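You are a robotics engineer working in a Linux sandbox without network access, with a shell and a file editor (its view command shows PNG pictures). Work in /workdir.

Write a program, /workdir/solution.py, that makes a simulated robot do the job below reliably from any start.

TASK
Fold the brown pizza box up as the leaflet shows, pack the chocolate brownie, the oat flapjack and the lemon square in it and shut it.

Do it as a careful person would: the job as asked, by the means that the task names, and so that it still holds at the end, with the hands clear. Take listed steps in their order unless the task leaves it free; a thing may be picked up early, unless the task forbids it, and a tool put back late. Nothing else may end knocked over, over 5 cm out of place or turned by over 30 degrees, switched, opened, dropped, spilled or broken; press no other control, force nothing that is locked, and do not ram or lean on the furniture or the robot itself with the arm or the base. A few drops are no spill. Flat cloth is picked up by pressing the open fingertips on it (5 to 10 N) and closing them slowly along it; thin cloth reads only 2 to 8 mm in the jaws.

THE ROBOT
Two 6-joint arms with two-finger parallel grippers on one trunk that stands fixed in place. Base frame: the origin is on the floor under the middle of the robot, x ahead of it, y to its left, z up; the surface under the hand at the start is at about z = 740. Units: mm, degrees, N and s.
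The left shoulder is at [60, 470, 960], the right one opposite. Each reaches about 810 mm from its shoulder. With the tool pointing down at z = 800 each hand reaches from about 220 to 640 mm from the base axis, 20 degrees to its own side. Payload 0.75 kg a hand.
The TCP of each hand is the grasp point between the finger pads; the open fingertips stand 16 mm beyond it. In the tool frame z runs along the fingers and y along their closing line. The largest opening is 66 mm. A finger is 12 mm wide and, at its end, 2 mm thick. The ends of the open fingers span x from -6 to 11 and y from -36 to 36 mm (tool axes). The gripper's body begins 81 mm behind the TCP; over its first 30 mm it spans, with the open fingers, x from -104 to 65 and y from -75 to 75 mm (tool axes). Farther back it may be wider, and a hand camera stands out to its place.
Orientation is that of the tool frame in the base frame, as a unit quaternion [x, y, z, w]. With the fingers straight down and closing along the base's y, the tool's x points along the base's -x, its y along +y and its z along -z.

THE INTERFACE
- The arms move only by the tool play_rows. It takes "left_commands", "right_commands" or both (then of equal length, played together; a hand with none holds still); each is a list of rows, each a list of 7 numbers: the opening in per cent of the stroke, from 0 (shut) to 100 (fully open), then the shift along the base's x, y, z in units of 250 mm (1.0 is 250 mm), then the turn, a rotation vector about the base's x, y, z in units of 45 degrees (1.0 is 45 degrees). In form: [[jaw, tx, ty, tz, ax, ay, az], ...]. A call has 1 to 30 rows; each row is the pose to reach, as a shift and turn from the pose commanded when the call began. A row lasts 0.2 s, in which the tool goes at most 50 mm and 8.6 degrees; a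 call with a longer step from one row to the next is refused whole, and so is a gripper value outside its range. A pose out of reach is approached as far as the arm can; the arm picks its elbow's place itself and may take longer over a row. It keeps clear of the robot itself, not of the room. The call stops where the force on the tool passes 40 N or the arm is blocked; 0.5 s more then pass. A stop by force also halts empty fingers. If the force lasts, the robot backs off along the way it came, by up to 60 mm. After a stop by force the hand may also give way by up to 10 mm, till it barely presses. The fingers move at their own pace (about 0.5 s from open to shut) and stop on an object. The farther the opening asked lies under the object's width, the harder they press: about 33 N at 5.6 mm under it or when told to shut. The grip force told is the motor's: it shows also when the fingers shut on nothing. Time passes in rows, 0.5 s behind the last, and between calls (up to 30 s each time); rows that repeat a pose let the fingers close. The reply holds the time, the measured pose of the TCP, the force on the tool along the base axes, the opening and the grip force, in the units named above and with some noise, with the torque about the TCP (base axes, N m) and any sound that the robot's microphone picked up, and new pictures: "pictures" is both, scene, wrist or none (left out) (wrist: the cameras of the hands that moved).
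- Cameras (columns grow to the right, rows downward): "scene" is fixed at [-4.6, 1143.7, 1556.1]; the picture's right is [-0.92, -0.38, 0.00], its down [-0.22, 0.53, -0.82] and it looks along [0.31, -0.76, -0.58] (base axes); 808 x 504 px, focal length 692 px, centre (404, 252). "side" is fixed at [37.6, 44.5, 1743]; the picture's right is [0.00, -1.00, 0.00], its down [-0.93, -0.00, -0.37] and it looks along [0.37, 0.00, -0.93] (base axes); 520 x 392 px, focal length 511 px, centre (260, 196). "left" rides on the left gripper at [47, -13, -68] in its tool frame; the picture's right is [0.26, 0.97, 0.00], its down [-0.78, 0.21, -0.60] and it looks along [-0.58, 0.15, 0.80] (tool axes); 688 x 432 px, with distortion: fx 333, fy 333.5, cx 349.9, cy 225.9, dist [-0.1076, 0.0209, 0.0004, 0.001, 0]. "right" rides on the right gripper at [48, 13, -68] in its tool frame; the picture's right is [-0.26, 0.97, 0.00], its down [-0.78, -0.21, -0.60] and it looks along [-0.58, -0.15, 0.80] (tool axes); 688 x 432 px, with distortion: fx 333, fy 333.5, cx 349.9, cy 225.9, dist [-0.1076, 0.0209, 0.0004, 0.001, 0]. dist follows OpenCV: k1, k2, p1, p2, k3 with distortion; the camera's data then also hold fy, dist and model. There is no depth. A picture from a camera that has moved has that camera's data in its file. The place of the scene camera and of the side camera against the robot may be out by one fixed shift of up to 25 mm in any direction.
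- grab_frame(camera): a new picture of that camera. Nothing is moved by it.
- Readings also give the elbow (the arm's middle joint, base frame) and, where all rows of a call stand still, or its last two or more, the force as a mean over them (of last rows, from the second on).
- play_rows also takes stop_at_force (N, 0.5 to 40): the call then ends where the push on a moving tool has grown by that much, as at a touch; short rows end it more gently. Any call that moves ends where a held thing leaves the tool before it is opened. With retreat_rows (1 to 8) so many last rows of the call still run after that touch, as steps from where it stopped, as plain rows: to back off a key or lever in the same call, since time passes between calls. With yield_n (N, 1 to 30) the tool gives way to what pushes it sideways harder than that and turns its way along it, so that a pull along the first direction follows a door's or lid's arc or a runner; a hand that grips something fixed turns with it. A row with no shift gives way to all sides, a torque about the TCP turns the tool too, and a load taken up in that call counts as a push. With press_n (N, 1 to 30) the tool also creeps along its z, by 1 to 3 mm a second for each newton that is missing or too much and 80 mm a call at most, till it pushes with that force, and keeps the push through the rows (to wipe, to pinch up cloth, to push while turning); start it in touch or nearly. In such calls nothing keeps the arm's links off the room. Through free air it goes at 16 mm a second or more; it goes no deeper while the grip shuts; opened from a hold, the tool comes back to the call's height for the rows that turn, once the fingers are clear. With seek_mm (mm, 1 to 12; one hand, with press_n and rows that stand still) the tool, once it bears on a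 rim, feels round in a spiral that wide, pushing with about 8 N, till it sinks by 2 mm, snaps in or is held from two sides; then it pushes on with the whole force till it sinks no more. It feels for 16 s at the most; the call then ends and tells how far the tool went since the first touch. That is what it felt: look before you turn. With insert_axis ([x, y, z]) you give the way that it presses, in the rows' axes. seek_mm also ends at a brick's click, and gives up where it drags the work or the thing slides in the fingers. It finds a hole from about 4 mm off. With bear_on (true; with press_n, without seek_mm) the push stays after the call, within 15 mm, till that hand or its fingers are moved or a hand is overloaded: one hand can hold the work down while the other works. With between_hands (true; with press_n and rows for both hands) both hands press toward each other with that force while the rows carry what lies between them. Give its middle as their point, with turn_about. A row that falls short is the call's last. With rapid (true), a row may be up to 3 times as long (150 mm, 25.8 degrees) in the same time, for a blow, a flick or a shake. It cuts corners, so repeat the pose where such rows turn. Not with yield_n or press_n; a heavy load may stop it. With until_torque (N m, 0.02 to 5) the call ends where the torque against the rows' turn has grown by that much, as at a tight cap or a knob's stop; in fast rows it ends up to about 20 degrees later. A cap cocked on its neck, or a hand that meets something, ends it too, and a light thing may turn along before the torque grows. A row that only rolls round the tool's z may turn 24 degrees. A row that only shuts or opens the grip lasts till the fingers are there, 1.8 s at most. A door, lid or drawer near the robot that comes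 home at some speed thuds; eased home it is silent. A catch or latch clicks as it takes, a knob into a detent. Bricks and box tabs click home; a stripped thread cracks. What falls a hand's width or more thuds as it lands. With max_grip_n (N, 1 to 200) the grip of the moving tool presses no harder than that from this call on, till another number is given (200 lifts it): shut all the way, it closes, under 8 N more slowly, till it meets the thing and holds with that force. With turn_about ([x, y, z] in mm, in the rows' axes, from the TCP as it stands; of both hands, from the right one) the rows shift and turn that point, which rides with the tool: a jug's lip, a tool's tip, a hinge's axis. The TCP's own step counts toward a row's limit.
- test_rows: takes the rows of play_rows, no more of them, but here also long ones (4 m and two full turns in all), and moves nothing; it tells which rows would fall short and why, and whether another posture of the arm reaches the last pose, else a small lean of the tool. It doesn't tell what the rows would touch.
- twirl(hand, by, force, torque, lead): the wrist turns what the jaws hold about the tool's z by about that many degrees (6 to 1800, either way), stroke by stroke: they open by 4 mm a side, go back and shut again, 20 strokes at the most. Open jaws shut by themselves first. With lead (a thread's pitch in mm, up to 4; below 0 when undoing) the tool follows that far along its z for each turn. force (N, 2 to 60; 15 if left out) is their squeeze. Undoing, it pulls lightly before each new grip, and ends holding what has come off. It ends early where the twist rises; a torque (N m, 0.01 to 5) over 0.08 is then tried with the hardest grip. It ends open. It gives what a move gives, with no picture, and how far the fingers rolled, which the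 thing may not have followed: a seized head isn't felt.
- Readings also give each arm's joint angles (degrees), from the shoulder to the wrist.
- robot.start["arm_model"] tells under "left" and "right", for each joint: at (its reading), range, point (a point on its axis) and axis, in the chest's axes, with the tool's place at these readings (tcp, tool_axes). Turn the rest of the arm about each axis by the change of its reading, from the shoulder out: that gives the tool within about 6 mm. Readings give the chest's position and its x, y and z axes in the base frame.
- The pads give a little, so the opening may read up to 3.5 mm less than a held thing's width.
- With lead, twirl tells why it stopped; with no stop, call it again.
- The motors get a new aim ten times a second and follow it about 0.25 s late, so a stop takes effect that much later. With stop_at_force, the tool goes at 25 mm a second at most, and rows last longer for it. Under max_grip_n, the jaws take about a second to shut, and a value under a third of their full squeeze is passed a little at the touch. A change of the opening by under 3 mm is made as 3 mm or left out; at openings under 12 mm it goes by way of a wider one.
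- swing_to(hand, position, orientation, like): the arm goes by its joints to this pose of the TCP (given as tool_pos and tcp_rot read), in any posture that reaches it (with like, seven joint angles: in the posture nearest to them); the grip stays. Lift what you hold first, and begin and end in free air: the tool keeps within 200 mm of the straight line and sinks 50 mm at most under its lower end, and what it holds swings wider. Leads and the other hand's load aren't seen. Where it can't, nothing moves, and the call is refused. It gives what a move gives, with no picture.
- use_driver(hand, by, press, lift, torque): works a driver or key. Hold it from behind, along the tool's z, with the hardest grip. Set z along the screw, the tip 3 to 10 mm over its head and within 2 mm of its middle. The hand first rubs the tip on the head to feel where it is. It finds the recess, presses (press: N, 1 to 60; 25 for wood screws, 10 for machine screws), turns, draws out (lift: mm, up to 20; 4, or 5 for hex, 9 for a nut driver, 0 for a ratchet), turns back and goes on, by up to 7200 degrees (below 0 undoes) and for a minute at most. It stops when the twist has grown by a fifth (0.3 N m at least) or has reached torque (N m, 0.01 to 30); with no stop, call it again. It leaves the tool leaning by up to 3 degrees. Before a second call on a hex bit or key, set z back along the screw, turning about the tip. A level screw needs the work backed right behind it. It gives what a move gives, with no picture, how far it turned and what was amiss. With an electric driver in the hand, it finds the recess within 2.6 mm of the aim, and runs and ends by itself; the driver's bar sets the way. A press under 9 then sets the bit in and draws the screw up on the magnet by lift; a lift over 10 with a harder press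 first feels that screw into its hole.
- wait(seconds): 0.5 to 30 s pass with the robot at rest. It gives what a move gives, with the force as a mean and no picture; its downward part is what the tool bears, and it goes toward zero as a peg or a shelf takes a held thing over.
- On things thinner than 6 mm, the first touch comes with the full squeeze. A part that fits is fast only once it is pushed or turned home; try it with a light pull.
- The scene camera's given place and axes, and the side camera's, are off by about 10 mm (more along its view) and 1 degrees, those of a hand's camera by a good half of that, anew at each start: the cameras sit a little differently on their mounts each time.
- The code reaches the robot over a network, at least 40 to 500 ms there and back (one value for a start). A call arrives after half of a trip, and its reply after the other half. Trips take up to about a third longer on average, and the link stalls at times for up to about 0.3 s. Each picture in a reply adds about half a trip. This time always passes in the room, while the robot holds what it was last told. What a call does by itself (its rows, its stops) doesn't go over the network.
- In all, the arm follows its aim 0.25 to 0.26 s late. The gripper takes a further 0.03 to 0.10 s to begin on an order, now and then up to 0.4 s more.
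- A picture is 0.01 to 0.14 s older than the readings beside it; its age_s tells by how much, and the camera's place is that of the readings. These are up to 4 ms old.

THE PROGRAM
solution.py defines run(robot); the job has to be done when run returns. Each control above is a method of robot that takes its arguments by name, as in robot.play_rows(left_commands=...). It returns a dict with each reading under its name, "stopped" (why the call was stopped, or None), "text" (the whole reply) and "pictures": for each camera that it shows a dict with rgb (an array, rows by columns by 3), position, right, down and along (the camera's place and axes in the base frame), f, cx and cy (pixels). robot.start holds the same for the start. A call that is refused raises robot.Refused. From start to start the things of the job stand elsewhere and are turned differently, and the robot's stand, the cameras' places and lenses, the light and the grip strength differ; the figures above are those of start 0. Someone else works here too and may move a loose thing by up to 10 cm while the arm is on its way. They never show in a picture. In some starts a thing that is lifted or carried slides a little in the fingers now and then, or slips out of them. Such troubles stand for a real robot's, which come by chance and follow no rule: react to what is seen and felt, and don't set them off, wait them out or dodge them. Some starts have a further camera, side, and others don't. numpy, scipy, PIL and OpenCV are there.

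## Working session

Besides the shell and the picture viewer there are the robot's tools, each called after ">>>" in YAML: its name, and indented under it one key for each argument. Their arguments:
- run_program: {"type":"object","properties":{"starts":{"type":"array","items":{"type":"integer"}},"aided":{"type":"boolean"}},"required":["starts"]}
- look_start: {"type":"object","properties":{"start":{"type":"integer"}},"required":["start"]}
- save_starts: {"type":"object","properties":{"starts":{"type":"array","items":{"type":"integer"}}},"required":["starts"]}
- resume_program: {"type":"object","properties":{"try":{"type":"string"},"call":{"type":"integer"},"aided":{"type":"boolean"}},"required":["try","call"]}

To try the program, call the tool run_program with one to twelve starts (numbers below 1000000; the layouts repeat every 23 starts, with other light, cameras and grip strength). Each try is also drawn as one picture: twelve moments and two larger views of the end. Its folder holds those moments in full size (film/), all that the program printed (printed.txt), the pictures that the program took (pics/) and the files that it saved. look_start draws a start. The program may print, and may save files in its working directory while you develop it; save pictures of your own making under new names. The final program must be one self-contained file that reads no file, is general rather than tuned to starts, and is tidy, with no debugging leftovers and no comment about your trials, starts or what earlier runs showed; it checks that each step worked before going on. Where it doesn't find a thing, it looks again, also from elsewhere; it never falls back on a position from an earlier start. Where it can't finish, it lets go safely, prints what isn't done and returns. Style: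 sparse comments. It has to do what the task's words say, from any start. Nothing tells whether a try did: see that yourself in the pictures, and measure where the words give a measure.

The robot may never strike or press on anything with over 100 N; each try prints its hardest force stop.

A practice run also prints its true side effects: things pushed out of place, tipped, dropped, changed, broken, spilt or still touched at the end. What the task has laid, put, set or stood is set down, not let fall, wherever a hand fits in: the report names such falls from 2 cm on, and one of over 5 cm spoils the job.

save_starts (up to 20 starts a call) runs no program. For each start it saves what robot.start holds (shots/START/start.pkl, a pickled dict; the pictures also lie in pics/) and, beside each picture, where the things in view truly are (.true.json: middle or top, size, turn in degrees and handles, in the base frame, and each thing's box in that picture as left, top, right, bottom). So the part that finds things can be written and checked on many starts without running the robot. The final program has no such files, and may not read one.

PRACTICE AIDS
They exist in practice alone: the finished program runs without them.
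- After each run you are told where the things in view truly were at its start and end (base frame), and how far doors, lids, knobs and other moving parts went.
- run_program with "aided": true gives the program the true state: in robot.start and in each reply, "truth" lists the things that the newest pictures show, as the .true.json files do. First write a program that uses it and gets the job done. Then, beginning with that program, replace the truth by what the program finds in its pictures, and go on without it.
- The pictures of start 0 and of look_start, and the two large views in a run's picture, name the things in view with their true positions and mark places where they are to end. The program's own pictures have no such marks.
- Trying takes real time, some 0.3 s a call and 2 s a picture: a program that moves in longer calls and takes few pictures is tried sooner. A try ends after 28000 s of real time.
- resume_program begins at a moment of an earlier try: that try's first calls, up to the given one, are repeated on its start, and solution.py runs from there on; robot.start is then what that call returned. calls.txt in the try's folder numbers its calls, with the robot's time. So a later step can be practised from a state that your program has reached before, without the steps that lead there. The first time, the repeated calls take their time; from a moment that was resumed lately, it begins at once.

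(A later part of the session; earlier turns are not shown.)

```bash
cd /workdir/src; cat act.py
```

```text
TIP = vec(3.5, 0, 16)


def tip(jaw, side, back=0.0):
    return vec(3.5, side * (jaw / 2 + back), 16)


def cos(a):
    return np.cos(np.radians(a))


def sin(a):
    return np.sin(np.radians(a))


def either(arm, Q, *points):
    """Of the two ways round, the one that leaves the joints more room with the fingertips at these points."""
    return max((Q, Q @ turn(Z, 180)), key=lambda R: arm.ease([(p - R @ TIP, R) for p in points]))


def hold(arm, p, R, press=18, jaw=0):
    arm.go(p + 70 * Z - 20 * R[:, 2], R, point=TIP, jaw=jaw)
    arm.move((p + 10 * Z, None), point=TIP, speed=20)
    arm.move((p, None), (p, None, -press * Z), point=TIP, speed=5)


def unhold(arm, height=110):
    p = arm.at(TIP)
    arm.move((p, None), (p + 15 * Z, None), point=TIP, speed=5)
    arm.move((p + height * Z, None), point=TIP)


class Crease:
    """A hand at work on a panel whose parent lies flat: the inner fingertip stands on the parent, the outer one moves the panel."""

    def __init__(self, arm, box, name):
        self.arm, self.box, self.name, self.panel = arm, box, name, PANELS[name]
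        self.length = max((PANELS[list(PANELS)[i]].corners - self.panel.hinge).dot(self.panel.out).max() for i in carried(name)[:2])
        ranked = []
        for self.along in (10, 30, -10) if 'wing' in name else (0, 20, -20):
            for self.lean in (0, -8, 8):
                for self.side in (1, -1):
                    room = self.ease()
                    ranked.append((min(room, 24) - abs(self.lean) / 2 - 50 * (room < 0), room, self.along, self.lean, self.side))
            if max(ranked)[0] >= 20:
                break
        _, self.room, self.along, self.lean, self.side = max(ranked)

    def ease(self):
        poses = [(self.spot(d) - self.tilt(a) @ self.heel(w), self.tilt(a)) for d, a, w in ((12, -3, 66), (12, 20, 60), (12, 31, 40), (0, 44, 3), (42, 38, 22))]
        return self.arm.ease(poses)

    def suits(self, box):
        self.box = box
        return self.ease() > 0

    @property
    def inward(self):
        return -self.box.R @ self.panel.out

    def spot(self, d):
        out = self.panel.out
        return self.box(*(self.panel.hinge + self.along * abs(np.cross(out, Z)) - out * (d + 2) + CARD / 2 * Z))

    def tilt(self, a):
        return turn(np.cross(Z, self.inward), a) @ turn(self.inward, self.lean) @ frame(-Z, self.side * self.inward)

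    def heel(self, jaw):
        """The inner fingertip's lowest corner."""
        return tip(jaw, self.side, 2) - 5.6 * np.sign(round(self.tilt(0)[2, 0], 2)) * X

    def foot(self):
        return vec(*self.arm.at(self.heel(self.arm.width()))[:2], TABLE + CARD)

    def hover(self):
        self.arm.go(self.spot(12) + 115 * Z, self.tilt(0), point=self.heel(66), jaw=66)

    def touch(self, p):
        """Presses the inner fingertip down on p; returns the press to ask for from there on."""
        self.arm.move((p, None), (p, None, -19 * Z), point=self.heel(66), speed=5)
        return 19 + np.clip(24 - self.arm.force()[2], -8, 4)

    def land(self, d):
        """Sets the inner fingertip on the card, d from the crease, and the outer one on the table; returns tilt and press."""
        arm, heel, p, a = self.arm, self.heel(66), self.spot(d), -CARD / 1.15
        arm.move((p + 10 * Z, self.tilt(a)), point=heel, speed=18, jaw=66)
        press = self.touch(p)
        for _ in range(2):
            gap = arm.at(heel)[2] - arm.at(heel * (1, -1, 1))[2] - CARD
            if abs(gap) < 0.25:
                break
            a += np.clip(gap, -3, 3) / 1.2
            arm.move((p, self.tilt(a)), point=heel, push=-press * Z)
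        return a, press

    def rock(self, p, path, **options):
        """With the inner fingertip staying on p, goes through (tilt, jaw, press)."""
        return self.arm.move(*[(p - self.tilt(a) @ self.heel(w), self.tilt(a), -f * Z, w) for a, w, f in path], **options)

    def roll(self, tilts, press, creep=0):
        """Rocks over the inner fingertip while the jaws keep their grip; creep is how far that fingertip slides meanwhile."""
        p, w = self.foot(), self.arm.width()
        self.arm.move(*[(p - creep * a / 40 * self.inward - self.tilt(a) @ self.heel(w - 5 * (a / 40) ** 2), self.tilt(a)) for a in tilts], push=-press * Z)

    def stroke(self, grip, rate):
        """Pinches the panel's edge and takes it up some way; True once the jaws have shut it upright."""
        arm, angle = self.arm, self.box.angle[self.name]
        a, press = self.land(min(18, 60.5 - self.length * cos(angle)))
        arm.move((arm.aim()[0] + 4 * self.inward, None), push=-press * Z, jaw=0, max_grip_n=8 if angle < 4 else 10.5, rest=2)
        if angle < 4:
            a += 1.2
            self.roll([a], press)
        arm.grip(0, rows=4 if angle > 26 else 1, max_grip_n=grip)
        if arm.width() < 30 and angle > 10:
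            return True
        if arm.width() > 30:
            self.roll(np.arange(a + rate, 40, rate), press, 5 * (angle > 16))
            a = 38
        w, p = arm.width(), self.foot()
        self.rock(p, [(a * (1 - t), w + (66 - w) * t, press * min(0.5, 1 - t)) for t in (0.2, 0.4, 0.6, 0.8, 1)], jaw=w)
        arm.move((p + 10 * Z, None), (p + 115 * Z, None), point=self.heel(66), speed=20)
        return False

    def bend(self, tilt):
        """Clamps the upright panel and lays it over."""
        arm, p = self.arm, self.foot()
        arm.move((p, self.tilt(0)), point=self.heel(3), push=-7 * Z, max_grip_n=200, rest=1)
        arm.move((p, self.tilt(tilt)), point=self.heel(3), rate=4, push=-7 * Z)
        arm.move((p, self.tilt(0)), point=self.heel(3), rate=5, push=-4 * Z)
        arm.move((p - 12 * self.inward + 6 * Z, None, ORIGIN, 50), point=TIP, speed=12)
        self.leave()

    def sweep(self, jaw, dwell, d=42):
        """With the inner fingertip standing d from the crease, the outer one takes the raised panel over toward it."""
        arm, p = self.arm, self.spot(d)
        arm.move((self.spot(12) + 45 * Z, self.tilt(4)), (self.spot(12) + 10 * Z, None), point=self.heel(66), speed=18, jaw=66, max_grip_n=200)
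        arm.move((p + 10 * Z, None), point=self.heel(66), speed=15)
        press = self.touch(p) - 1
        path = [(t, min(66, d * cos(t) + self.length * cos(a - t) + 2), press) for a in (68, 76, 84, 92) for t in [a - 55]]
        path += [(38, w, press) for w in np.linspace(path[-1][1], 22, 12)]
        path += [(38 - 10 * t, 22 + (jaw - 22) * t, press) for t in (0.25, 0.5, 0.75, 1) if jaw < 22]
        self.rock(p, path, rest=1)
        arm.rig.wait(dwell)
        self.rock(p, [(38, w, f) for w, f in zip(np.linspace(22, 66, 8), np.linspace(press, 4, 8))] + [(10, 66, 0)])
        self.leave()

    def leave(self):
        self.arm.move((self.arm.aim()[0] + 108 * Z, self.tilt(0)), speed=20)


def withdraw(arm):
    """Takes the hand up out of whatever it was at."""
    p, R = arm.pose()
    if p[2] < TABLE + 200:
        jaw = max(arm.jaw, arm.width() + 12) if arm.width() > 1.5 else arm.jaw
        for lift in (ORIGIN, 20 * (Z - R[:, 2]), 20 * (Z - R[:, 2]) + max(0, TABLE + 160 - p[2]) * Z):
            try:
                arm.move((p + lift, R), speed=12, jaw=min(jaw, 66), rest=1)
            except Trouble:
                pass
    arm.park()


def ear_pose(box, name, angle, side, wall=92):
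    sx, sy = np.sign(PANELS[name].hinge[:2])
    R = frame(-Z, box.bent({PANELS[name].parent: 90, name: angle}).frames()[name][0] @ Z * side)
    p = box.bent({PANELS[name].parent: wall, name: angle}).on(name, vec(sx * 119, sy * 124, CARD / 2))
    return vec(*p[:2], TABLE + 30) - R @ TIP, R


def ear_way(arm, box, name):
    """The room that the joints have in folding an ear, and the way round that gives it."""
    return max((arm.ease([ear_pose(box, name, angle, side) for angle in (0, 50, 100, 156)]), side) for side in (1, -1))


def fold_ear(arm, box, name, dwell):
    """Twists an ear in with the jaws; a push would bend the side wall instead."""
    start, side = box.angle[name], ear_way(arm, box, name)[1]
    p, R = ear_pose(box, name, start, side, box.angle[PANELS[name].parent])
    arm.go(p + 60 * Z, R, jaw=36)
    arm.move((p, R), speed=15)
    arm.move((*ear_pose(box, name, start, side), ORIGIN, 0), speed=4, max_grip_n=200, rest=2)
    arm.move(*[ear_pose(box, name, angle, side) for angle in np.linspace(start, 156, 24)[1:]], rest=1)
    arm.rig.wait(dwell)
    p, R = ear_pose(box, name, 90, side, 86)
    arm.move(*[ear_pose(box, name, angle, side) for angle in np.linspace(150, 96, 9)], (p, R), (p, R, ORIGIN, 26), (p, R), (p + 60 * Z, R), speed=15)


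def pinch_wall(arm, box, x, grip):
    """Squeezes the doubled front wall and strokes it downward, which draws the tabs into their slots."""
    p = box(x, -85, 17)
    arm.go(p + 75 * Z, either(arm, box.R @ frame(-Z, Y), p, p + 75 * Z), point=TIP, jaw=34)
    arm.move((p, None), point=TIP, speed=12)
    arm.grip(0, rows=5, max_grip_n=grip)
    arm.move((p - 4 * Z, None, -16 * Z), point=TIP, speed=2, rest=1)
    arm.move((p - 14 * Z, None, -18 * Z), point=TIP, speed=2, rest=2)
    arm.move((p - 10 * Z, None, -4 * Z), (p - 10 * Z, None, ORIGIN, 34), (p + 75 * Z, None), point=TIP, speed=15)


def front_pose(box, u, z, lean, jaw=0, push=0, press=0, side=0):
    """The hand at the front wall, with its lower fingertip u inside the wall's crease."""
    R = box.R @ turn(X, lean) @ turn(Y, -side) @ frame(-Z, Y)
    return box(0, u - 89, z) - R @ tip(jaw, -1), R, box.R @ vec(0, push, -press), jaw


def under_front(box, angle, force=0.0, reach=40):
    """The fingertips under the inner wall, reach mm from the wall top's crease, with the front wall at this angle."""
    shape = box.bent({'front': angle})
    _, y, z = box.local(shape.on('inner', vec(0, -137 - reach, 0)))
    _, push, lift = force * box.R.T @ shape.frames()['inner'][0] @ Z
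    return front_pose(box, y + 89, max(z, 4), 48, 0, push, -lift)


def raising(box):
    """Poses that wedge the fingertips under the inner wall's lifted edge and push the front wall upright."""
    _, y, z = box.local(box.bent({'front': 0}).on('inner', vec(0, -190.8, 0)))
    way = [front_pose(box, y + 89 + u, h, 48, 0, push) for u, h, push in ((-30, 60, 0), (-12, 4, 0), (0.55 * z, 4, 1))]
    return way + [under_front(box, angle, 3, max(40, 46 - angle / 5)) for angle in range(4, 101, 8)]


def top_pose(box, side, front, lean, back=0.0):
    """The fingertips on both faces of the wall top, at its crease with the front wall."""
    R = box.R @ turn(X, lean) @ frame(-Z, side * Y)
    return box.bent({'front': front}).on('front', vec(0, -136.5, CARD / 2)) - R @ (TIP + back * Z), R


def top_way(arm, box):
    return max((arm.ease([top_pose(box, side, 55, lean, back) for lean, back in ((14, 80), (14, 0), (-15, 0), (-43, 0))]), side) for side in (1, -1))


def fold_top(arm, box, dwell):
    """Creases the wall top; the jaws cover the crease next to it, which would give way first."""
    start, side = box.angle['front'], top_way(arm, box)[1]
    arm.go(*top_pose(box, side, start, 14, 80), jaw=36)
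    arm.move(top_pose(box, side, start, 14), speed=15)
    arm.move((*top_pose(box, side, start, 14), ORIGIN, 0), speed=4, max_grip_n=200, rest=3)
    arm.move(*[(*top_pose(box, side, start + (38 - start) * t, 14 - 57 * t), -7 * min(1, 2 * t) * Z) for t in np.linspace(0, 1, 14)], rest=1)
    arm.rig.wait(dwell)
    arm.move(*[top_pose(box, side, 46, lean) for lean in np.linspace(-38, -6, 6)])
    arm.move((*top_pose(box, side, 46, -6), ORIGIN, 36), rest=2)
    arm.move(top_pose(box, side, 46, -6, 80), speed=15)


# The lower finger bears the front wall while the upper one takes the inner wall over: share of the sideways lean, u, z, lean, jaw, push, press.
ROLL = [(0, -62, 12, 45, 44, 0, 0), (0, -36, 22, 45, 44, 1, 0), (0, -23, 33, 45, 44, 3, -1), (0, -13, 37, 45, 44, 5, -1), (0, -3, 38, 45, 44, 6, 0),
        (0, -3, 38, 30, 43, 5, 3), (0.4, -3, 38, 16, 40, 3, 6), (0.8, -3, 36, 5, 37, 1, 8), (1, -3, 28, 0, 31, 0, 6), (1, -2.5, 21, -1, 20, 0, 4),
        (1, -2, 19, -1, 14, 0, 2), (1, -5, 10, -1, 23, 0, 0), (1, 3.5, 9, -1, 0, 0, 0), (1, 3.5, 5, -1, 0, 0, 14), (1, -12, 8, -1, 32, 0, 0)]


def rolling(box, side):
    return [front_pose(box, *row, side=side * share) for share, *row in ROLL]


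def lid_pose(box, angle, side, gap=0.0):
    """Where shut fingers stand to bear the lid from behind at this angle from the table."""
    lean = np.interp(angle, (100, 180), (42, 15))
    R = box.R @ turn(X, -lean) @ frame(-Z, side * X)
    shape, up, away = box.bent({'back': min(angle, 90), 'lid': max(angle - 90, 0)}), -R[:, 2], box.R @ vec(0, cos(lean), -sin(lean))
    if angle < 90 - lean:
        p = shape.on('lid', vec(0, 306.5, 0)) - min(angle, 25) * up + (6 + gap) * away
        p = p + up * max(0, TABLE + 6 - p[2]) / up[2]
    else:
        p = shape.on('lid', vec(0, np.interp(angle, (100, 180), (281.5, 298)), -gap - 6 * abs(sin(angle + lean))))
    return p - R @ TIP, R


def lid_way(arm, box):
    return max((arm.ease([lid_pose(box, angle, side) for angle in (0, 30, 60, 90, 120, 152)]), side) for side in (1, -1))


def push_lid(arm, box, end):
    """Gets behind the lid and takes it up to this angle from the table; returns the way round that the hand is."""
    side, start = lid_way(arm, box)[1], box.angle['back'] + box.angle['lid']
    p, R = lid_pose(box, start, side, 25)
    arm.go(p - 50 * R[:, 2] + 90 * Z, R, jaw=0)
    arm.move((p - 50 * R[:, 2], R), (p, R), speed=20, max_grip_n=200)
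    arm.move(*[lid_pose(box, angle, side) for angle in np.arange(start, start + 12, 1.5)], speed=6)
    arm.move(*[lid_pose(box, angle, side) for angle in np.linspace(start + 12, end, int(end - start) // 4)], rest=1)
    return side


def flap_spot(box, lid, flap, gap=0.0):
    return box.bent({'back': 90, 'lid': lid, 'flap': flap}).on('flap', vec(0, 334, -gap))


def tucking(box, lean=44):
    return box.R @ turn(X, lean) @ frame(-Z, Y)


def backstop(box):
    return box(0, 93.5, 1), box.R @ turn(X, -17) @ frame(-Z, Y)
```

```bash
cd /workdir/src; cat job.py
```

```text
class Job(Rig):
    def __init__(self, robot):
        super().__init__(robot)
        self.box = self.table = None
        self.unsure = {}

    def fixed_views(self):
        pictures = [self.robot.grab_frame(camera=name)['pictures'][name] for name in self.robot.start['pictures'] if name not in ('left', 'right')]
        return [View(picture, *camera_pose(picture)) for picture in pictures]

    def survey(self):
        """Finds the blank, and learns from its outline where the arms truly are."""
        for arm in self.arms:
            arm.sync()
        for arm in self.arms:
            arm.park()
        for _ in range(3):
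            fixed = self.fixed_views()
            box, shots = search(Box(430, 190, 0), fixed, 260, 90), {}
            for arm in self.arms:
                shots[arm] = []
                for i, (toward, aside, roll) in enumerate(GLANCES):
                    target = box(0, (-110, 40, 230)[i % 3] if arm is self.left else -90, 0)
                    if arm is self.right:
                        toward, roll = toward + 10, 0.6 * roll
                    if arm.gaze(target, arm.facing(target, toward, aside, roll), (250, 300)[i % 2]):
                        shots[arm].append(arm.snap())
                arm.park()
            if self.settle(box, shots):
                self.table = Table(self.box, [arm.view(shot) for arm in shots for shot in shots[arm]])
                return
        raise Trouble('the blank is not seen well enough')

    def settle(self, box, shots):
        for arm in shots:
            arm.error = np.zeros(15)
        for rough in (True, False, True, False):
            sights = {arm: [(shot[0], *seen) for shot in shots[arm] for seen in [sight(box, arm.view(shot), rough)] if seen] for arm in shots}
            if not any(sights.values()):
                break
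            box, agreed = calibrate(box, sights)
            if not rough and agreed > 0.8 and all(len(sights[arm]) >= max(6, 0.7 * len(shots[arm])) for arm in shots):
                self.box = box
                return True
        return False

    def update(self, views, guess=None):
        """Brings the box up to date from these views, if they show it; unsure holds ranges for the creases just worked on."""
        guess = guess or self.box
        bent = [name for name, angle in guess.angle.items() if angle or name in self.unsure]
        for wide in (False, True):
            spans = {**{name: (guess.angle[name] - 24, guess.angle[name] + 24) for name in bent if wide}, **self.unsure}
            box, met, _ = fit(guess, views, {name: 30 if name in spans else 4 for name in bent}, reaches=(25, 16, 10, 6, 4, 2.5, 2))
            if spans:
                box = box.bent({name: guess.angle[name] for name in spans})
                for name in bent * (1 + wide):
                    box = scan(box, views, name, *spans[name]) if name in spans else box
                box, met, _ = fit(box, views, dict.fromkeys(bent, 4), reaches=(4, 2.5, 2))
            if met > (0.8 if wide else 0.9):
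                self.box, self.unsure = box, {}
                return True
        return False

    def peek(self, arm):
        """Looks at the box from where the hand is, and from farther off if that doesn't do."""
        if not self.update([arm.view()]):
            p, R = arm.aim()
            self.look(arm)
            arm.go(p, R)

    def look(self, arm):
        for attempt in range(4):
            views = []
            for toward, roll in ((5, 20 - 30 * attempt), (15, 70 - 50 * attempt)):
                target = self.box(0, 30, 0)
                if arm.gaze(target, arm.facing(target, toward, 0, roll), 290):
                    views.append(arm.view())
            if views and (self.update(views) or self.update(views, search(self.box, views, 120, 30))):
                return
            if attempt:
                self.box = search(self.box, self.fixed_views(), 160, 45)
        raise Trouble('the box is not found')

    def persist(self, step, *args):
        """Does a step; after a mishap the hands draw back, look again and take it up from what is then seen."""
        for remaining in (2, 1, 0):
            try:
                return step(*args)
            except Trouble as trouble:
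                if not remaining:
                    raise
                print(f'{trouble}; trying again')
                for arm in self.arms:
                    withdraw(arm)
                self.look(self.left)

    def station(self, wish, suits, yaws):
        """The place nearest to the wish that is clear of other things and suits the next step with some room to spare."""
        points, wish = self.box.footprint(), vec(*wish)
        places = [vec(x, y, yaw) for x in range(350, 560, 10) for y in range(60, 400, 10) for yaw in yaws]
        for place in sorted(places, key=lambda place: np.linalg.norm((place - wish) * (1, 1, 4))):
            box = self.box.moved(*place)
            if self.table.room(box, points) > 15 and suits(box, 6):
                return box
        raise Trouble('there is no room for the box')

    def route(self, goal):
        """Places through which the box gets to the goal clear of other things."""
        points = self.box.footprint()
        a, b = (vec(box.x, box.y, box.yaw) for box in (self.box, goal))

        def cost(via):
            way = np.r_[np.linspace(a, via, 9)[1:], np.linspace(via, b, 9)[1:]]
            return sum(max(0, 8 - self.table.room(goal.moved(*p), points)) for p in way) + 0.02 * np.abs(via - (a + b) / 2).sum()

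        via = min((a + (b - a) * (0.5, 0.5, t) + (x, y, 0) for t in (0.5, 0, 1) for x in range(-60, 61, 20) for y in range(-60, 61, 20)), key=cost)
        return [goal.moved(*via), goal]

    def drag(self, goal):
        """Draws the flat blank along with the fingertips; it can't be turned that way."""
        arm, box = self.left, self.box
        spot = max((vec(x, y, CARD) for y in (60, 140) for x in (0, 45)), key=lambda p: min(box(*p)[0] - self.table.edge, 70) - 0.1 * p[0] - 0.01 * p[1])
        hold(arm, box(*spot), either(arm, box.R @ frame(-Z, Y), box(*spot), goal(*spot)), 12, jaw=66)
        for place in self.route(goal):
            arm.move((place(*spot), None), point=TIP, speed=8, push=4.5 * unit(place(*spot) - arm.aim(TIP)[0]) - 12 * Z)
        unhold(arm)
        self.box = goal
        self.look(arm)

    def slide(self, goal):
        """Moves the box by one of its side walls."""
        arm, box = self.left, self.box
        side = -1 if box.angle['left side'] > 45 else 1
        way = [box] + self.route(goal)
        spot, outside = vec(84 * side, 0, 14), vec(93 * side, 0, 14)
        Q = max((turn(axis, lean) @ frame(-Z, s * X) for axis, lean in ((X, 0), (X, -10), (X, -20)) for s in (1, -1)),
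                key=lambda Q: min(8, arm.ease([(b(*spot) - b.R @ Q @ TIP, b.R @ Q) for b in way])) - Q[2, 2])
        arm.go(box(*outside) + 76 * Z, box.R @ Q, point=TIP, jaw=44)
        arm.move((box(*outside), None), point=TIP, speed=15)
        arm.move((box(*spot), None, ORIGIN, 0), point=TIP, speed=3, max_grip_n=20, rest=2)
        arm.move(*[(b(*spot), b.R @ Q) for b in way[1:]], point=TIP, speed=15, rate=3, rest=1)
        arm.move((goal(*outside), None, ORIGIN, 40), point=TIP, speed=3)
        arm.move((goal(*outside) + 100 * Z, None), point=TIP, speed=20)
        self.box = goal
        self.look(arm)

    def place(self, wish, suits, near=30):
        """Has the box stand where the next step can be done."""
        goal = self.station(wish, suits, (0, -10, 10, -20, 20))
        for _ in range(4):
            box = self.box
            if np.hypot(box.x - goal.x, box.y - goal.y) < near and abs(box.yaw - goal.yaw) < near / 4 and suits(box, 0):
                return
            self.slide(box.moved(goal.x, goal.y, goal.yaw))
        raise Trouble('the box cannot be moved')

    def foldable(self, box, name, spare, drift=0):
        """Whether the left hand can work on this panel, also after its strokes have shifted the box by drift."""
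        shifted = box.moved(*box(*(-drift * PANELS[name].out))[:2], box.yaw)
        for box in (box, shifted)[:2 if drift else 1]:
            if box.x < max(self.table.edge + 70, 372) + spare:
                return False
            crease = Crease(self.left, box, name)
            outer = crease.spot(-crease.length - 12)
            if (crease.room < 3 + spare / 2 or outer[0] < self.table.edge + 8 + spare
                    or crease.spot(-20)[0] < 278 + spare or self.table.room(box, box.local(outer)[None]) < 12 + spare):
                return False
        return True

    def fold(self, name, enough, tilt, jaw=None, wish=None):
        """Raises a panel and creases it till it stays at enough degrees."""
        crease, tries = None, 0
        for _ in range(18):
            angle = self.box.angle[name]
            if angle >= enough:
                return
            movable = max(self.box.angle['left side'], self.box.angle['right side']) > 45
            if movable and not self.foldable(self.box, name, -3):
                self.place(wish, lambda box, spare: self.foldable(box, name, spare, 25))
                crease = None
            if not crease or not crease.suits(self.box):
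                crease = Crease(self.left, self.box, name)
                crease.hover()
                self.peek(self.left)
            crease.box = self.box
            if angle > 50 and jaw:
                self.unsure = {name: (50, 110)}
                crease.sweep(jaw, 30)
            else:
                grip, rate = CATCHES[tries % len(CATCHES)] if angle < 4 else (10.5 if angle < 16 else 18, 3.5)
                tries += angle < 4
                self.unsure = {name: (0, 84)}
                if crease.stroke(grip, rate):
                    crease.bend(tilt)
            self.peek(self.left)
        raise Trouble(f'the {name} does not come up')

    def first_side(self):
        """The side wall to begin with; the flat blank is dragged till there is one within reach."""
        for _ in range(4):
            for name in SIDES:
                if self.foldable(self.box, name, 0, 20):
                    return name
            wish = self.box.x - 40, self.box.y + 70, 0
            self.drag(self.station(wish, lambda box, spare: self.foldable(box, SIDES[0], 2 * spare, 20), [self.box.yaw]))
        raise Trouble('the blank cannot be moved')

    def sides(self):
        first = max(SIDES, key=self.box.angle.get)
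        if self.box.angle[first] < 15:
            first = self.first_side()
        for name in sorted(SIDES, key=lambda name: name != first):
            wish = 400 if name == SIDES[0] else 430, 235, 0
            if name != first:
                self.place(wish, lambda box, spare: self.foldable(box, name, spare, 25), near=60)
            self.fold(name, 76, 44, 22, wish)
            self.box = self.box.bent({name.replace('side', end + ' ear'): -4 for end in ('front', 'back')})

    def front_anchor(self, box, x):
        return box(x, -165, CARD), box.R @ turn(X, 35) @ frame(-Z, Y)

    def ears(self):
        def suits(box, spare):
            anchors = [(p - R @ TIP + h * Z, R) for x in (-50, 50) for p, R in [self.front_anchor(box, x)] for h in (0, 70)]
            return (self.at_front(box, spare) and self.right.ease(anchors) > 0
                    and all(ear_way(self.left, box, name)[0] > spare / 2 for name in EARS))

        for attempt in range(4):
            todo = [name for name in EARS if self.box.angle[name] < (78 if 'front' in name else 84)]
            if not todo:
                return
            self.place((400, 225, -5), suits, near=40)
            for x in (50, -50):
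                names = [name for name in todo if (name == 'right front ear') == (x < 0)]
                if names:
                    hold(self.right, *self.front_anchor(self.box, x))
                    for name in names:
                        self.unsure[name] = -6, 111
                        fold_ear(self.left, self.box, name, 5 + 8 * attempt)
                        self.box = self.box.bent({name: 88})
                    unhold(self.right, 60)
            withdraw(self.right)
            self.look(self.left)
        raise Trouble('the ears do not stay in')

    def base_anchor(self, box, y=25):
        return box(0, y, CARD), box.R @ turn(X, -27) @ frame(-Z, Y)

    def at_front(self, box, spare):
        """Whether the hands can raise the front wall here."""
        p, R = self.base_anchor(box)
        return (box.x > max(self.table.edge + 85, 372) + spare and self.table.room(box, np.array([(0, -205, 0)])) > spare
                and self.right.ease([pose[:2] for pose in raising(box)[::2]]) > spare / 2 and self.left.ease([(p - R @ TIP, R)]) > 0)

    def front_wall(self):
        for _ in range(4):
            if self.box.angle['front'] > 30:
                return
            if self.box.angle['front'] < 8:
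                self.fold('inner', 17, 10, wish=(400, 225, 0))
            self.place((400, 205, 0), self.at_front, near=60)
            box, arm, way = self.box, self.right, raising(self.box)
            hold(self.left, *self.base_anchor(box, -10), 20)
            self.unsure = {'front': (0, 90)}
            arm.go(*way[0][:2], jaw=0)
            arm.move(way[1], speed=12, max_grip_n=200)
            for k in range(2, len(way), 3):
                arm.move(*way[k:k + 3], speed=5, rest=1)
            self.wait(20)
            arm.move(*[under_front(box, angle) for angle in (85, 70, 55, 40)], front_pose(box, -120, 70, 48), speed=10)
            arm.park()
            unhold(self.left)
            self.look(self.left)
        raise Trouble('the front wall does not come up')

    def wall_top(self):
        for _ in range(3):
            if self.box.angle['top'] > 35:
                return
            self.place((400, 205, 0), lambda box, spare: top_way(self.left, box)[0] > spare / 2, near=150)
            self.unsure = {'front': (20, 80), 'top': (0, 90), 'inner': (0, 60)}
            fold_top(self.left, self.box, 25)
            self.box = self.box.bent({'front': 46, 'top': 50, 'inner': 10})
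            self.look(self.left)
        raise Trouble('the wall top does not fold')

    def roll_lean(self, box, spare):
        """The least sideways lean with which the right hand can roll the front wall."""
        return next((side for side in (0, 10, 20, 30) if self.right.ease([pose[:2] for pose in rolling(box, side)[::2]]) > spare / 2), None)

    def roll(self):
        self.place((400, 130, 10), lambda box, spare: self.at_front(box, spare) and self.roll_lean(box, spare) is not None, near=60)
        box, arm = self.box, self.right
        hold(self.left, *self.base_anchor(box), 20)
        way = rolling(box, self.roll_lean(box, 0))
        arm.go(*front_pose(box, -110, 70, 45, 44)[:2], jaw=44)
        arm.move(way[0], speed=15, max_grip_n=200)
        for pose in way[1:]:
            arm.move(pose, speed=4, rate=3, rest=1)
        arm.move((arm.aim()[0] + 70 * Z, None), speed=15)
        arm.park()
        unhold(self.left)
        self.box = box.bent(ROLLED)
        self.look(self.left)

    def latch(self):
        for x, grip in ((0, 14), (0, 200), (46, 20), (-46, 20), (0, 200)):
            pinch_wall(self.left, self.box, x, grip)
            p = self.box(x, -84, 53)
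            hold(self.left, p, either(self.left, self.box.R @ frame(-Z, X), p, p + 70 * Z), 24)
            self.wait(3)
            unhold(self.left, 70)
            if self.clicks >= 2:
                return
        raise Trouble('the tabs do not click')

    def lid_edges(self):
        for name in WINGS:
            self.fold(name, 88, 44, 16, (self.box.x, 150, 0))
        self.fold('flap', 40, 6, wish=(self.box.x, 150, 0))

    def top_anchor(self, box):
        p = box(0, -83, 54)
        return p, either(self.right, box.R @ turn(X, 38) @ frame(-Z, X), p, p + 70 * Z)

    def at_lid(self, box, spare):
        """Whether the hands can raise and shut the lid here."""
        (p, R), (q, S) = self.top_anchor(box), backstop(box)
        tuck = [(flap_spot(box, 62, 104) - tucking(box) @ tip(32, -1), tucking(box)), (box(0, -56, 51) - tucking(box, 24) @ tip(54, 1), tucking(box, 24))]
        return (box.x > max(self.table.edge + 90, 350) + spare and min(self.right.ease([(p - R @ TIP, R)]), self.right.ease(tuck)) > spare / 2
                and lid_way(self.left, box)[0] > spare / 2 and self.left.ease([(q - S @ TIP, S)]) > 0)

    def back_wall(self):
        for _ in range(3):
            if self.box.angle['back'] > 30:
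                return
            self.place((400, 110, 0), self.at_lid, near=80)
            box, arm = self.box, self.left
            hold(self.right, *self.top_anchor(box))
            self.unsure = {'back': (0, 75), 'lid': (-6, 30)}
            side = push_lid(arm, box, 100)
            self.wait(25)
            p, R = lid_pose(box, 38, side, 25)
            arm.move(*[lid_pose(box, angle, side) for angle in np.linspace(95, 42, 10)], (p, R), (p - 50 * R[:, 2], R), (p - 50 * R[:, 2] + 100 * Z, R))
            unhold(self.right)
            self.right.park()
            self.box = box.bent({'back': 42})
            self.look(arm)
        raise Trouble('the back wall does not come up')

    def shut(self):
        self.place((400, 110, 0), self.at_lid, near=150)
        box, left, right = self.box, self.left, self.right
        hold(right, *self.top_anchor(box))
        self.unsure = {'back': (20, 90), 'lid': (0, 90)}
        push_lid(left, box, 148)
        p, R = right.pose()
        right.move((p, R), (p - 15 * R[:, 2], R), speed=5)
        right.move((box(0, -135, 95), R), point=TIP)
        low, high, flap = tip(32, -1), tip(32, 1), box.angle['flap']
        right.go(flap_spot(box, 58, flap, 45) - 30 * box.R @ Y, tucking(box), point=low, jaw=32)
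        right.move((flap_spot(box, 58, flap, 12), None), point=low, speed=15)
        right.move((flap_spot(box, 58, flap), None), (flap_spot(box, 62, flap + 4), None, -2 * Z), point=low, speed=5, rest=1)
        p, R = backstop(box)
        left.move((left.aim(TIP)[0] + 50 * Z, None), point=TIP, speed=15)
        left.go(box(0, 125, 150), either(left, R, p, p + 150 * Z), point=TIP)
        left.move((box(0, 110, 12), None), point=TIP, speed=20)
        left.move((p + 4 * Z, None), (p, None), (p, None, -20 * Z), point=TIP, speed=5, rest=1)
        force, back = 0.0, box.R @ Y
        for lid, angle in [(62, a) for a in np.linspace(flap + 14, 103, 5)] + [(62, 103)] * 2 + [(lid, 103) for lid in (66, 70, 74, 77, 79)]:
            goal = flap_spot(box, lid, angle)
            right.move((goal, None), point=low, push=(force + 4 * (angle - flap) / (103 - flap)) * back - 2 * Z, speed=5, rest=1)
            force = np.clip(force + 0.25 * (goal - right.at(low)) @ back, -2, 9)
        p = right.at(high)
        right.move(*[(p - tucking(box, lean) @ tip(jaw, 1), tucking(box, lean), -2 * Z, jaw) for lean, jaw in ((36, 34), (28, 42), (24, 54))], speed=4, rate=3)
        p = box(0, -56, 51)
        right.move((p, None, -4 * Z), (p, None, -10 * Z), point=tip(54, 1), speed=4, rest=1)
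        self.wait(25)
        right.move((p, None), (p + 15 * Z, None), point=tip(54, 1), speed=5)
        right.move((p + 110 * Z, None), point=tip(54, 1))
        left.move((left.at(TIP), None), (box(0, 110, 10), None), (box(0, 125, 130), None), point=TIP, speed=12)
        right.park()
        self.box = box.bent({'back': 90, 'lid': 90, 'flap': 90})
        self.look(left)


ROLLED = {'front': 90, 'top': 90, 'inner': 90}
SIDES = 'left side', 'right side'
WINGS = 'left wing', 'right wing'
EARS = 'left front ear', 'left back ear', 'right back ear', 'right front ear'
CATCHES = [(10.5, 2), (17, 4), (14, 6), (20, 6)]
GLANCES = [(0, 0, 0), (25, 0, 0), (-15, 0, 20), (0, 30, 10), (25, 25, 60), (0, 0, 85), (-15, 20, 80), (25, -10, 85),
           (0, -30, 50), (0, -30, -10), (25, -25, -60), (0, 0, -85), (-15, -20, -80), (25, 10, -85), (0, 30, -50)]
```

```bash
cd /workdir; ls; cat mk.py; cat d.sh; cat src/dbg.py; ls exp tmp dev; cat exp/b.py; cat tmp/lib.py; cat tmp/reg.py
```

```text
__pycache__
d.sh
dev
exp
mk.py
pics
runs
shots
solution.py
src
start0
tmp
import sys,pickle,py_compile,glob
# mk.py EXP [RUN STAGE]
s=''.join(open(f'/workdir/src/{f}.py').read() for f in('core','box','see','act','job'))
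if sys.argv[1]!='final':
    s+=open('/workdir/src/dbg.py').read()
    s+=f'STAGE={(sys.argv+[0,0])[3]!r}\n'
    if len(sys.argv)>2:
        f=sorted(glob.glob(f'/workdir/runs/{sys.argv[2]}*/**/state_{sys.argv[3]}.pkl',recursive=True),key=len)[0]; blob=open(f,'rb').read()
        import zlib,base64
        s+=f'import zlib,base64\nBLOB=zlib.decompress(base64.b64decode({base64.b64encode(zlib.compress(blob))!r}))\n'
        import pickletools; print(f,'call',[a for o,a,p in pickletools.genops(blob) if o.name.startswith('BININT')][0])
    s+=open(f'/workdir/exp/{sys.argv[1]}.py').read()
open('/workdir/solution.py','w').write(s); py_compile.compile('/workdir/solution.py',doraise=True)
#!/bin/bash
# d.sh RUN [from] [to]
f=$(ls -d /workdir/runs/$1* | head -1); [ -d /workdir/runs/$1 ] && f=/workdir/runs/$1
awk -v a=${2:-0} -v b=${3:-99999} '$1>=a && $1<=b' $f/detail.txt | grep -v -E "${SKIP:-look\.|snap|hold\.|land\.|slide|park|sync}" | cut -c1-${W:-130}


import pickle, time, traceback, sys
np.set_printoptions(suppress=True, precision=1, linewidth=200)
LOG = []; TRUTH = {}; PREV = {}; STATE = {}
NAMES = {'left side': 'left side', 'right side': 'right side', 'front wall': 'front', 'wall top': 'top', 'inner wall': 'inner', 'back wall': 'back', 'lid': 'lid', 'lid flap': 'flap', 'left lid wing': 'left wing', 'right lid wing': 'right wing', 'left front ear': 'left front ear', 'right front ear': 'right front ear', 'left back ear': 'left back ear', 'right back ear': 'right back ear'}
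SH = {'left side': 'LS', 'right side': 'RS', 'front': 'FW', 'top': 'WT', 'inner': 'IW', 'back': 'BW', 'lid': 'LID', 'flap': 'FL', 'left wing': 'LW', 'right wing': 'RW', 'left front ear': 'LFE', 'right front ear': 'RFE', 'left back ear': 'LBE', 'right back ear': 'RBE'}
TB = Box(0, 0, 0); CALLS = [0]; VERBOSE = [1]
DETAIL = open('detail.txt', 'w')
def say(*a):
    print(CALLS[0], *a); print(CALLS[0], *a, file=DETAIL)
def detail(*a):
    print(CALLS[0], *a, file=DETAIL)
    if VERBOSE[0] > 1: print(CALLS[0], *a)
def absorb(r):
    for x in r.get('truth') or []:
        n = x['name'].replace('brown pizza ', '').replace('box ', ''); TRUTH[n] = x
        if n in NAMES: TB.angle[NAMES[n]] = x['now']
        if n == 'box': TB.x, TB.y, TB.yaw = *x['centre'][:2], x['yaw']
def changes():
    if 'box' not in TRUTH: return ''
    s = ''; t = TRUTH['box']
    b = f" T {TB.x:.0f},{TB.y:.0f},{TB.yaw:.0f}" + (f" z{t['centre'][2]-741.5:.0f} t{t['tilt']}" if t['tilt'] or t['centre'][2] > 743 else '')
    if b != PREV.get('b'): s += b
    PREV['b'] = b
    for n in SH:
        if abs(TB.angle[n] - PREV.get(n, 0)) > .9: s += f" {SH[n]}={TB.angle[n]:.0f}"; PREV[n] = TB.angle[n]
    return s
class Spy:
    def __init__(s, robot): s.r = robot; s.start = robot.start; s.Refused = robot.Refused; absorb(robot.start); LOG.append(dict(robot.start, n=CALLS[0]))
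    def __getattr__(s, name):
        def call(**k):
            who = [f.name for f in traceback.extract_stack()[:-1] if f.name not in ('play', 'follow', 'wrapped', 'run', '<module>', 'call', '_run_code', '_run_module_as_main', 'persist')][-3:]
            if SPY_PICS and name == 'play_rows' and k.get('pictures') == 'none' and set(who) & SPY_PICS: k['pictures'] = 'wrist'
            r = getattr(s.r, name)(**k); CALLS[0] += 1; absorb(r)
            LOG.append(dict({a: b for a, b in r.items() if a != 'pictures' or KEEP_PICS}, n=CALLS[0], who=who))
            line = '.'.join(who)
            j = STATE.get('job')
            if name == 'play_rows' and j:
                a = j.left if 'left_commands' in k else j.right; j.last = r; b = getattr(j, 'box', TB)
                line += f" {a.name[0]}{b.local(a.at(vec(3.5,0,16))).round().astype(int)} F{(np.array(r[a.name+'_force'])@b.R).round().astype(int)} w{a.width():.0f}/{a.squeeze():.0f}"
            detail(line + changes())
            if r.get('stopped'): say('STOP', line, r['stopped'][:90])
            for l in r.get('text', '').split('\n'):
                if re.search('heard', l): say('!!', who[-2:], l[:100])
            return r
        return call
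SPY_PICS = set(); KEEP_PICS = True
def mark(j, tag):
    b = j.box
    say('==', tag, f'box {b.x:.0f},{b.y:.0f},{b.yaw:.0f}', ' '.join(f'{SH[n]}={b.angle[n]:.0f}' + (f'({TB.angle[n]:.0f})' if TRUTH and abs(TB.angle[n] - b.angle[n]) > 2.5 else '') for n in SH if abs(b.angle[n]) > .5))
    st = {k: v for k, v in vars(j).items() if k not in ('robot', 'last', 'arms', 'left', 'right', 'box', 'table')}; st['table'] = (j.table.edge, np.int16(j.table.gap))
    pickle.dump(dict(call=CALLS[0], box=(b.x, b.y, b.yaw, b.angle), st=st, tb=(TB.x, TB.y, TB.yaw, TB.angle), arms=[{k: v for k, v in vars(a).items() if k != 'rig'} for a in j.arms], cams=list(j.robot.start['pictures'])), open(f'state_{tag}.pkl', 'wb'))
def restore(robot, blob):
    s = pickle.loads(blob); CALLS[0] = s['call']; TB.x, TB.y, TB.yaw, TB.angle = s['tb']
    j = Job.__new__(Job); j.robot = Spy(robot); j.last = robot.start; vars(j).update(s['st']); j.box = Box(*s['box'])
    j.unsure = s['st'].get('unsure', {}); j.clicks = s['st'].get('clicks', 0)
    j.table = Table.__new__(Table); j.table.grid = Grid((450, 200), (400, 650), 4); j.table.edge, j.table.gap = s['st']['table']
    j.robot.start = dict(robot.start, pictures=dict.fromkeys(s['cams']))
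    j.arms = j.left, j.right = Arm.__new__(Arm), Arm.__new__(Arm)
    for a, d in zip(j.arms, s['arms']): a.adrift = False; vars(a).update(d); a.rig = j
    return j
BLOB = None
def guard(f):
    def run(robot):
        try:
            j = STATE['job'] = restore(robot, BLOB) if BLOB else Job(Spy(robot))
            f(j)
        except Trouble as e: say('TROUBLE', e, [f.name for f in traceback.extract_tb(e.__traceback__)][2:])
        finally: pickle.dump(LOG, open('log.pkl', 'wb')); DETAIL.close()
    return run
_calibrate = calibrate
def calibrate(box, sights):
    b, a = _calibrate(box, sights); say('cal', [len(s) for s in sights.values()], round(a, 2), *[x.error[:9] for x in sights]); return b, a
_update = Job.update
def update(j, views, guess=None):
    before = j.box; scans = dict(j.unsure); ok = _update(j, views, guess); b = j.box
    met = fit(b, views, reaches=(2,))[1] if ok else 0
    LOG.append(dict(update=dict(before=(before.x, before.y, before.yaw, before.angle), scans=scans, n=CALLS[0], views=[(v.p, v.R) for v in views], truth=(TB.x, TB.y, TB.yaw, dict(TB.angle)))))
    (say if VERBOSE[0] else detail)(f'see {met:.2f} {b.x:.0f},{b.y:.0f},{b.yaw:.0f}', ' '.join(f'{SH[n]}={b.angle[n]:.0f}' + (f'({TB.angle[n]:.0f})' if TRUTH else '') for n in SH if n in scans or TRUTH and abs(TB.angle[n] - b.angle[n]) > 4))
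    return ok
Job.update = update
_follow = Arm.follow
def follow(a, steps, **o):
    r = _follow(a, steps, **o)
    LOG.append(dict(follow=a.name, q=a.q.copy(), slip=a.slip.copy(), push=a.push.copy(), lead=a.lead(a.q, a.slip, a.push), read=a.read() + a.offset, force=r[a.name + '_force'], n=CALLS[0], who=LOG[-1].get('who')))
    return r
Arm.follow = follow
dev:
act.py
an1.py
an2.py
an3.py
an4.py
an5.py
an6.py
base0.py
box.py
cmds.py
core.py
dbg.py
e1.py
e10.py
e11.py
e12.py
e13.py
e14.py
e15.py
e16.py
e17.py
e18.py
e19.py
e2.py
e20.py
e21.py
e22.py
e23.py
e24.py
e25.py
e26.py
e27.py
e28.py
e29.py
e3.py
e30.py
e31.py
e32.py
e33.py
e34.py
e35.py
e36.py
e37.py
e4.py
e5.py
e6.py
e7.py
e8.py
e9.py
k1.py
kin.py
mk.sh
mont.py
off.py
pl1.py
pnp0.py
templ.py
top.py
util.py

exp:
a.py
b.py
c.py

tmp:
a.png
b.png
c.png
col.py
lib.py
m.png
pnp.pkl
q.py
reg.py
stiff.py
t1.py
t10.py
t11.py
t12.py
t2.py
t3.py
t4.py
t5.py
t6.py
t7.py
t8.py
t9.py
templ.npy
top.png
STEPS='sides ears front_wall wall_top roll latch lid_edges back_wall shut'.split()
@guard
def run(j):
    if not BLOB: j.survey(); mark(j,'survey')
    for s in STEPS[STEPS.index(STAGE)+1 if STAGE in STEPS else 0:]: j.persist(getattr(j,s)); mark(j,s)
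import sys,pickle,time,glob,os; sys.path.insert(0,'/workdir/dev')
for f in('core','box','see','act','job'):
    if os.path.exists(f'/workdir/src/{f}.py'): exec(compile(open(f'/workdir/src/{f}.py').read(),f,'exec'))
import util
np.set_printoptions(suppress=True,precision=2,linewidth=200)
def draw(view,box,reach=3):
    im=np.ascontiguousarray(view.rgb[...,::-1].astype(np.uint8)); e=view.edges(box,reach)
    for (u,v),f,s,fr in zip(view.project(e.points),e.found,e.shown,e.free):
        cv2.circle(im,(int(u*8),int(v*8)),10,(0,255,0) if f and fr else (255,255,0) if f else (0,0,255) if s else (255,0,255),-1,cv2.LINE_AA,3)
    return im
def sheet(ims,cols=3,w=430,out='/workdir/tmp/m.png'):
    ims=[cv2.resize(i,(w,int(w*.63)),interpolation=cv2.INTER_AREA) for i in ims]; ims+=[ims[0]*0]*(-len(ims)%cols)
    cv2.imwrite(out,np.vstack([np.hstack(ims[i:i+cols]) for i in range(0,len(ims),cols)]))
class Fake: pass
def load(run,stage='survey'):
    d=([f'/workdir/runs/{run}'] if os.path.isdir(f'/workdir/runs/{run}') else glob.glob(f'/workdir/runs/{run}*'))[0]; L=pickle.load(open(d+'/log.pkl','rb')); s=pickle.load(open(d+f'/state_{stage}.pkl','rb'))
    j=Job.__new__(Job); j.last=L[0]; vars(j).update(s['st']); j.table=Table.__new__(Table); j.table.grid=Grid((450,200),(400,650),4); j.table.edge,j.table.gap=s['st'].get('table',(0,0)); j.box=Box(*s['box']); j.arms=j.left,j.right=Arm.__new__(Arm),Arm.__new__(Arm)
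    for a,x in zip(j.arms,s['arms']): vars(a).update(x); a.rig=j
    return j,L
LAY=[(359,222,-12),(517,308,-8),(450,213,-1),(434,145,12),(476,266,30),(446,151,-17),(495,248,20),(518,336,-17),(377,170,-36),(468,246,-13),(382,184,-19),(459,170,35),(505,173,-2),(450,52,17),(393,93,12),(392,124,0),(361,100,-25),(465,60,-6),(453,99,31),(477,100,9),(355,76,-19),(489,234,-3),(308,284,18)]
EDGE=[206,318,270,273,314,308,298,218,209,279,193,266,209,310,257,254,234,266,321,308,199,260,154]
def fake(s):
    r=Fake(); r.start=pickle.load(open(f'/workdir/shots/{s}/start.pkl','rb')); return Job(r)
from lib import *
import copy
SH = {'left side': 'LS', 'right side': 'RS', 'front': 'FW', 'top': 'WT', 'inner': 'IW', 'back': 'BW', 'lid': 'LID', 'flap': 'FL', 'left wing': 'LW', 'right wing': 'RW', 'left front ear': 'LFE', 'right front ear': 'RFE', 'left back ear': 'LBE', 'right back ear': 'RBE'}
def cases(run):
    L=pickle.load(open(glob.glob(f'/workdir/runs/{run}*/log.pkl')[0],'rb')); pics=[]; prev=None
    for r in L:
        if 'update' in r:
            u=r['update']; k=len(u['views'])
            if prev and prev['n']==u['n']: continue
            vs=[View(p,*pose,h) for (h,p),pose in zip(pics[-k:],u['views'])]
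            yield u,vs
            prev=u
        elif 'snap' in (r.get('who') or []) and r.get('pictures'): pics+=[x for x in r['pictures'].items()]
if __name__=='__main__':
  for run in sys.argv[1:]:
    for u,vs in cases(run):
        if not u['scans']: continue
        T=u['truth'][3]; g=Box(*u['before']); sc=u['scans']
        g=g.bent({n:T[n] for n in SH if n not in sc and abs(T[n]-g.angle[n])>6})
        t=time.time(); b=recognise(g,vs,sc)
        if b is None: print(run,u['n'],len(vs),'None',[SH[n] for n in sc]); continue
        sh,fo=tally(b,vs); P=list(PANELS)
        print(run,u['n'],len(vs),'%.0f,%.0f'%(b.x-u['truth'][0],b.y-u['truth'][1]),' '.join(f'{SH[n]}={b.angle[n]:.0f}({T[n]:.0f})[{fo[carried(n)].sum():.0f}/{sh[carried(n)].sum():.0f}]' for n in sc),'|',*[f'{SH.get(n,n)}[{fo[i]:.0f}/{sh[i]:.0f}]' for i,n in enumerate(P) if sh[i]>10 and fo[i]<.5*sh[i]],'%.1fs'%(time.time()-t))
```

```bash
cd /workdir; grep -n "def " dev/act.py; sed -n '/def lift_lid/,/^def [a-z_]*(/p' dev/act.py; ls -t dev | head -8; cat dev/e37.py; ls runs | tail -22 | tr '\n' ' '
```

```text
6:def tip(jaw, side, back=0.0):
10:def cos(a):
14:def sin(a):
21:    def __init__(self, arm, box, name, places, length):
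36:    def inward(self):
39:    def spot(self, d):
42:    def tilt(self, a):
45:    def heel(self, jaw):
48:    def foot(self):
52:    def land(self, d, press, step=3.0):
64:    def rock(self, p, path, **options):
68:    def release(self, a, press):
73:    def lift(self, enough=9, press=19, strokes=0):
97:    def bend(self, tilt):
106:    def sweep(self, d, start, tilt, jaw, press=20, dwell=0, end=None):
124:    def leave(self):
128:def slide(arm, box, x, y, yaw):
139:def leaning(arm, p, lean):
145:def hold(arm, p, R, press=18, jaw=0):
151:def unhold(arm, height=110):
157:def on_panel(box, name, p, **angles):
165:def fold_ear(arm, box, sx, sy, peak=168, dwell=0):
168:    def pin(a, gap=0):
183:def front_pose(box, u, z, lean, jaw, push=0, press=0, x=-35, side=0):
188:def play_front(R, box, parts, **kw):
194:def crease_roll(g, box):
205:def roll(g, box):
220:def lid_pose(box, back, lid, p, Q):
228:def lift_lid(L, box):
247:def lid_push(box, angle, side, gap=0.0):
258:def push_lid(L, box, start, stops):
270:def either(arm, p, Q):
275:def tuck(g, box):
279:    def finger(lid, flap, gap=0):
def lift_lid(L, box):
    p, path = vec(-80, 245, 14), np.linspace(0, 72, 12)
    turns = [turn(X, -47) @ frame(-Z, s * X) for s in (1, -1)]
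    rooms = [L.ease([lid_pose(box, a, 0, p - Q @ TIP, Q) for a in path]) for Q in turns]
    print(rooms)
    Q = turns[np.argmax(rooms)]
    L.go(*lid_pose(box, 0, 0, p + 70 * Z, Q), point=TIP, jaw=24)
    L.move(lid_pose(box, 0, 0, p, Q), point=TIP, speed=15)
    L.grip(0, rows=3, max_grip_n=15)
    for part in (path[:4], path[4:8], path[8:]):
        L.move(*[lid_pose(box, a, 0, p, Q) for a in part], point=TIP)
        DEBUG(L, TIP, 'lid')
    L.rig.note(L.rig.robot.wait(seconds=20))
    L.move(*[lid_pose(box, a, 0, p, Q) for a in np.linspace(72, 42, 8)], point=TIP)
    L.grip(24)
    L.move(lid_pose(box, 40, 0, p + vec(0, 45, 50), Q), point=TIP, speed=15)
    DEBUG(L, TIP, 'let go')


def lid_push(box, angle, side, gap=0.0):
e37.py
act.py
e36.py
e35.py
e34.py
e33.py
e32.py
e31.py
def snap():
    box=Box(TB.x,TB.y,TB.yaw); box.angle=dict(TB.angle); return box
@guard
def run(robot):
    g=setup(robot,CAL17); L,R=g.left,g.right
    peek(g); TB.angle['back']=41; box=snap()
    p=box(0,-83,54)
    hold(R, p, either(R,p,box.R @ turn(X, 38) @ frame(-Z, X)), 18, jaw=0); DEBUG(R,TIP,'hold')
    for i,side in enumerate(push_lid(L,box,box.angle['back']+box.angle['lid'],(152,))): pass
    p,Q=R.pose(); R.move((p,None),(p-15*Q[:,2],None),speed=5); R.move((p-60*Q[:,2]-15*TB.R@Y,None)); DEBUG(L,TIP,'alone')
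    tuck(g,snap()); peek(g); g.note(robot.wait(seconds=30)); peek(g); g.note(robot.wait(seconds=30)); peek(g)
070_start13 070_start4 071_start1 071_start12 071_start13 072_start1 072_start12 072_start16 073_start12 073_start16 074_start16 075_start16 076_start16 077_start16 078_start16 079_start16 080_start16 081_start16 082_start16 083_start16 084_start16 085_start16 
```

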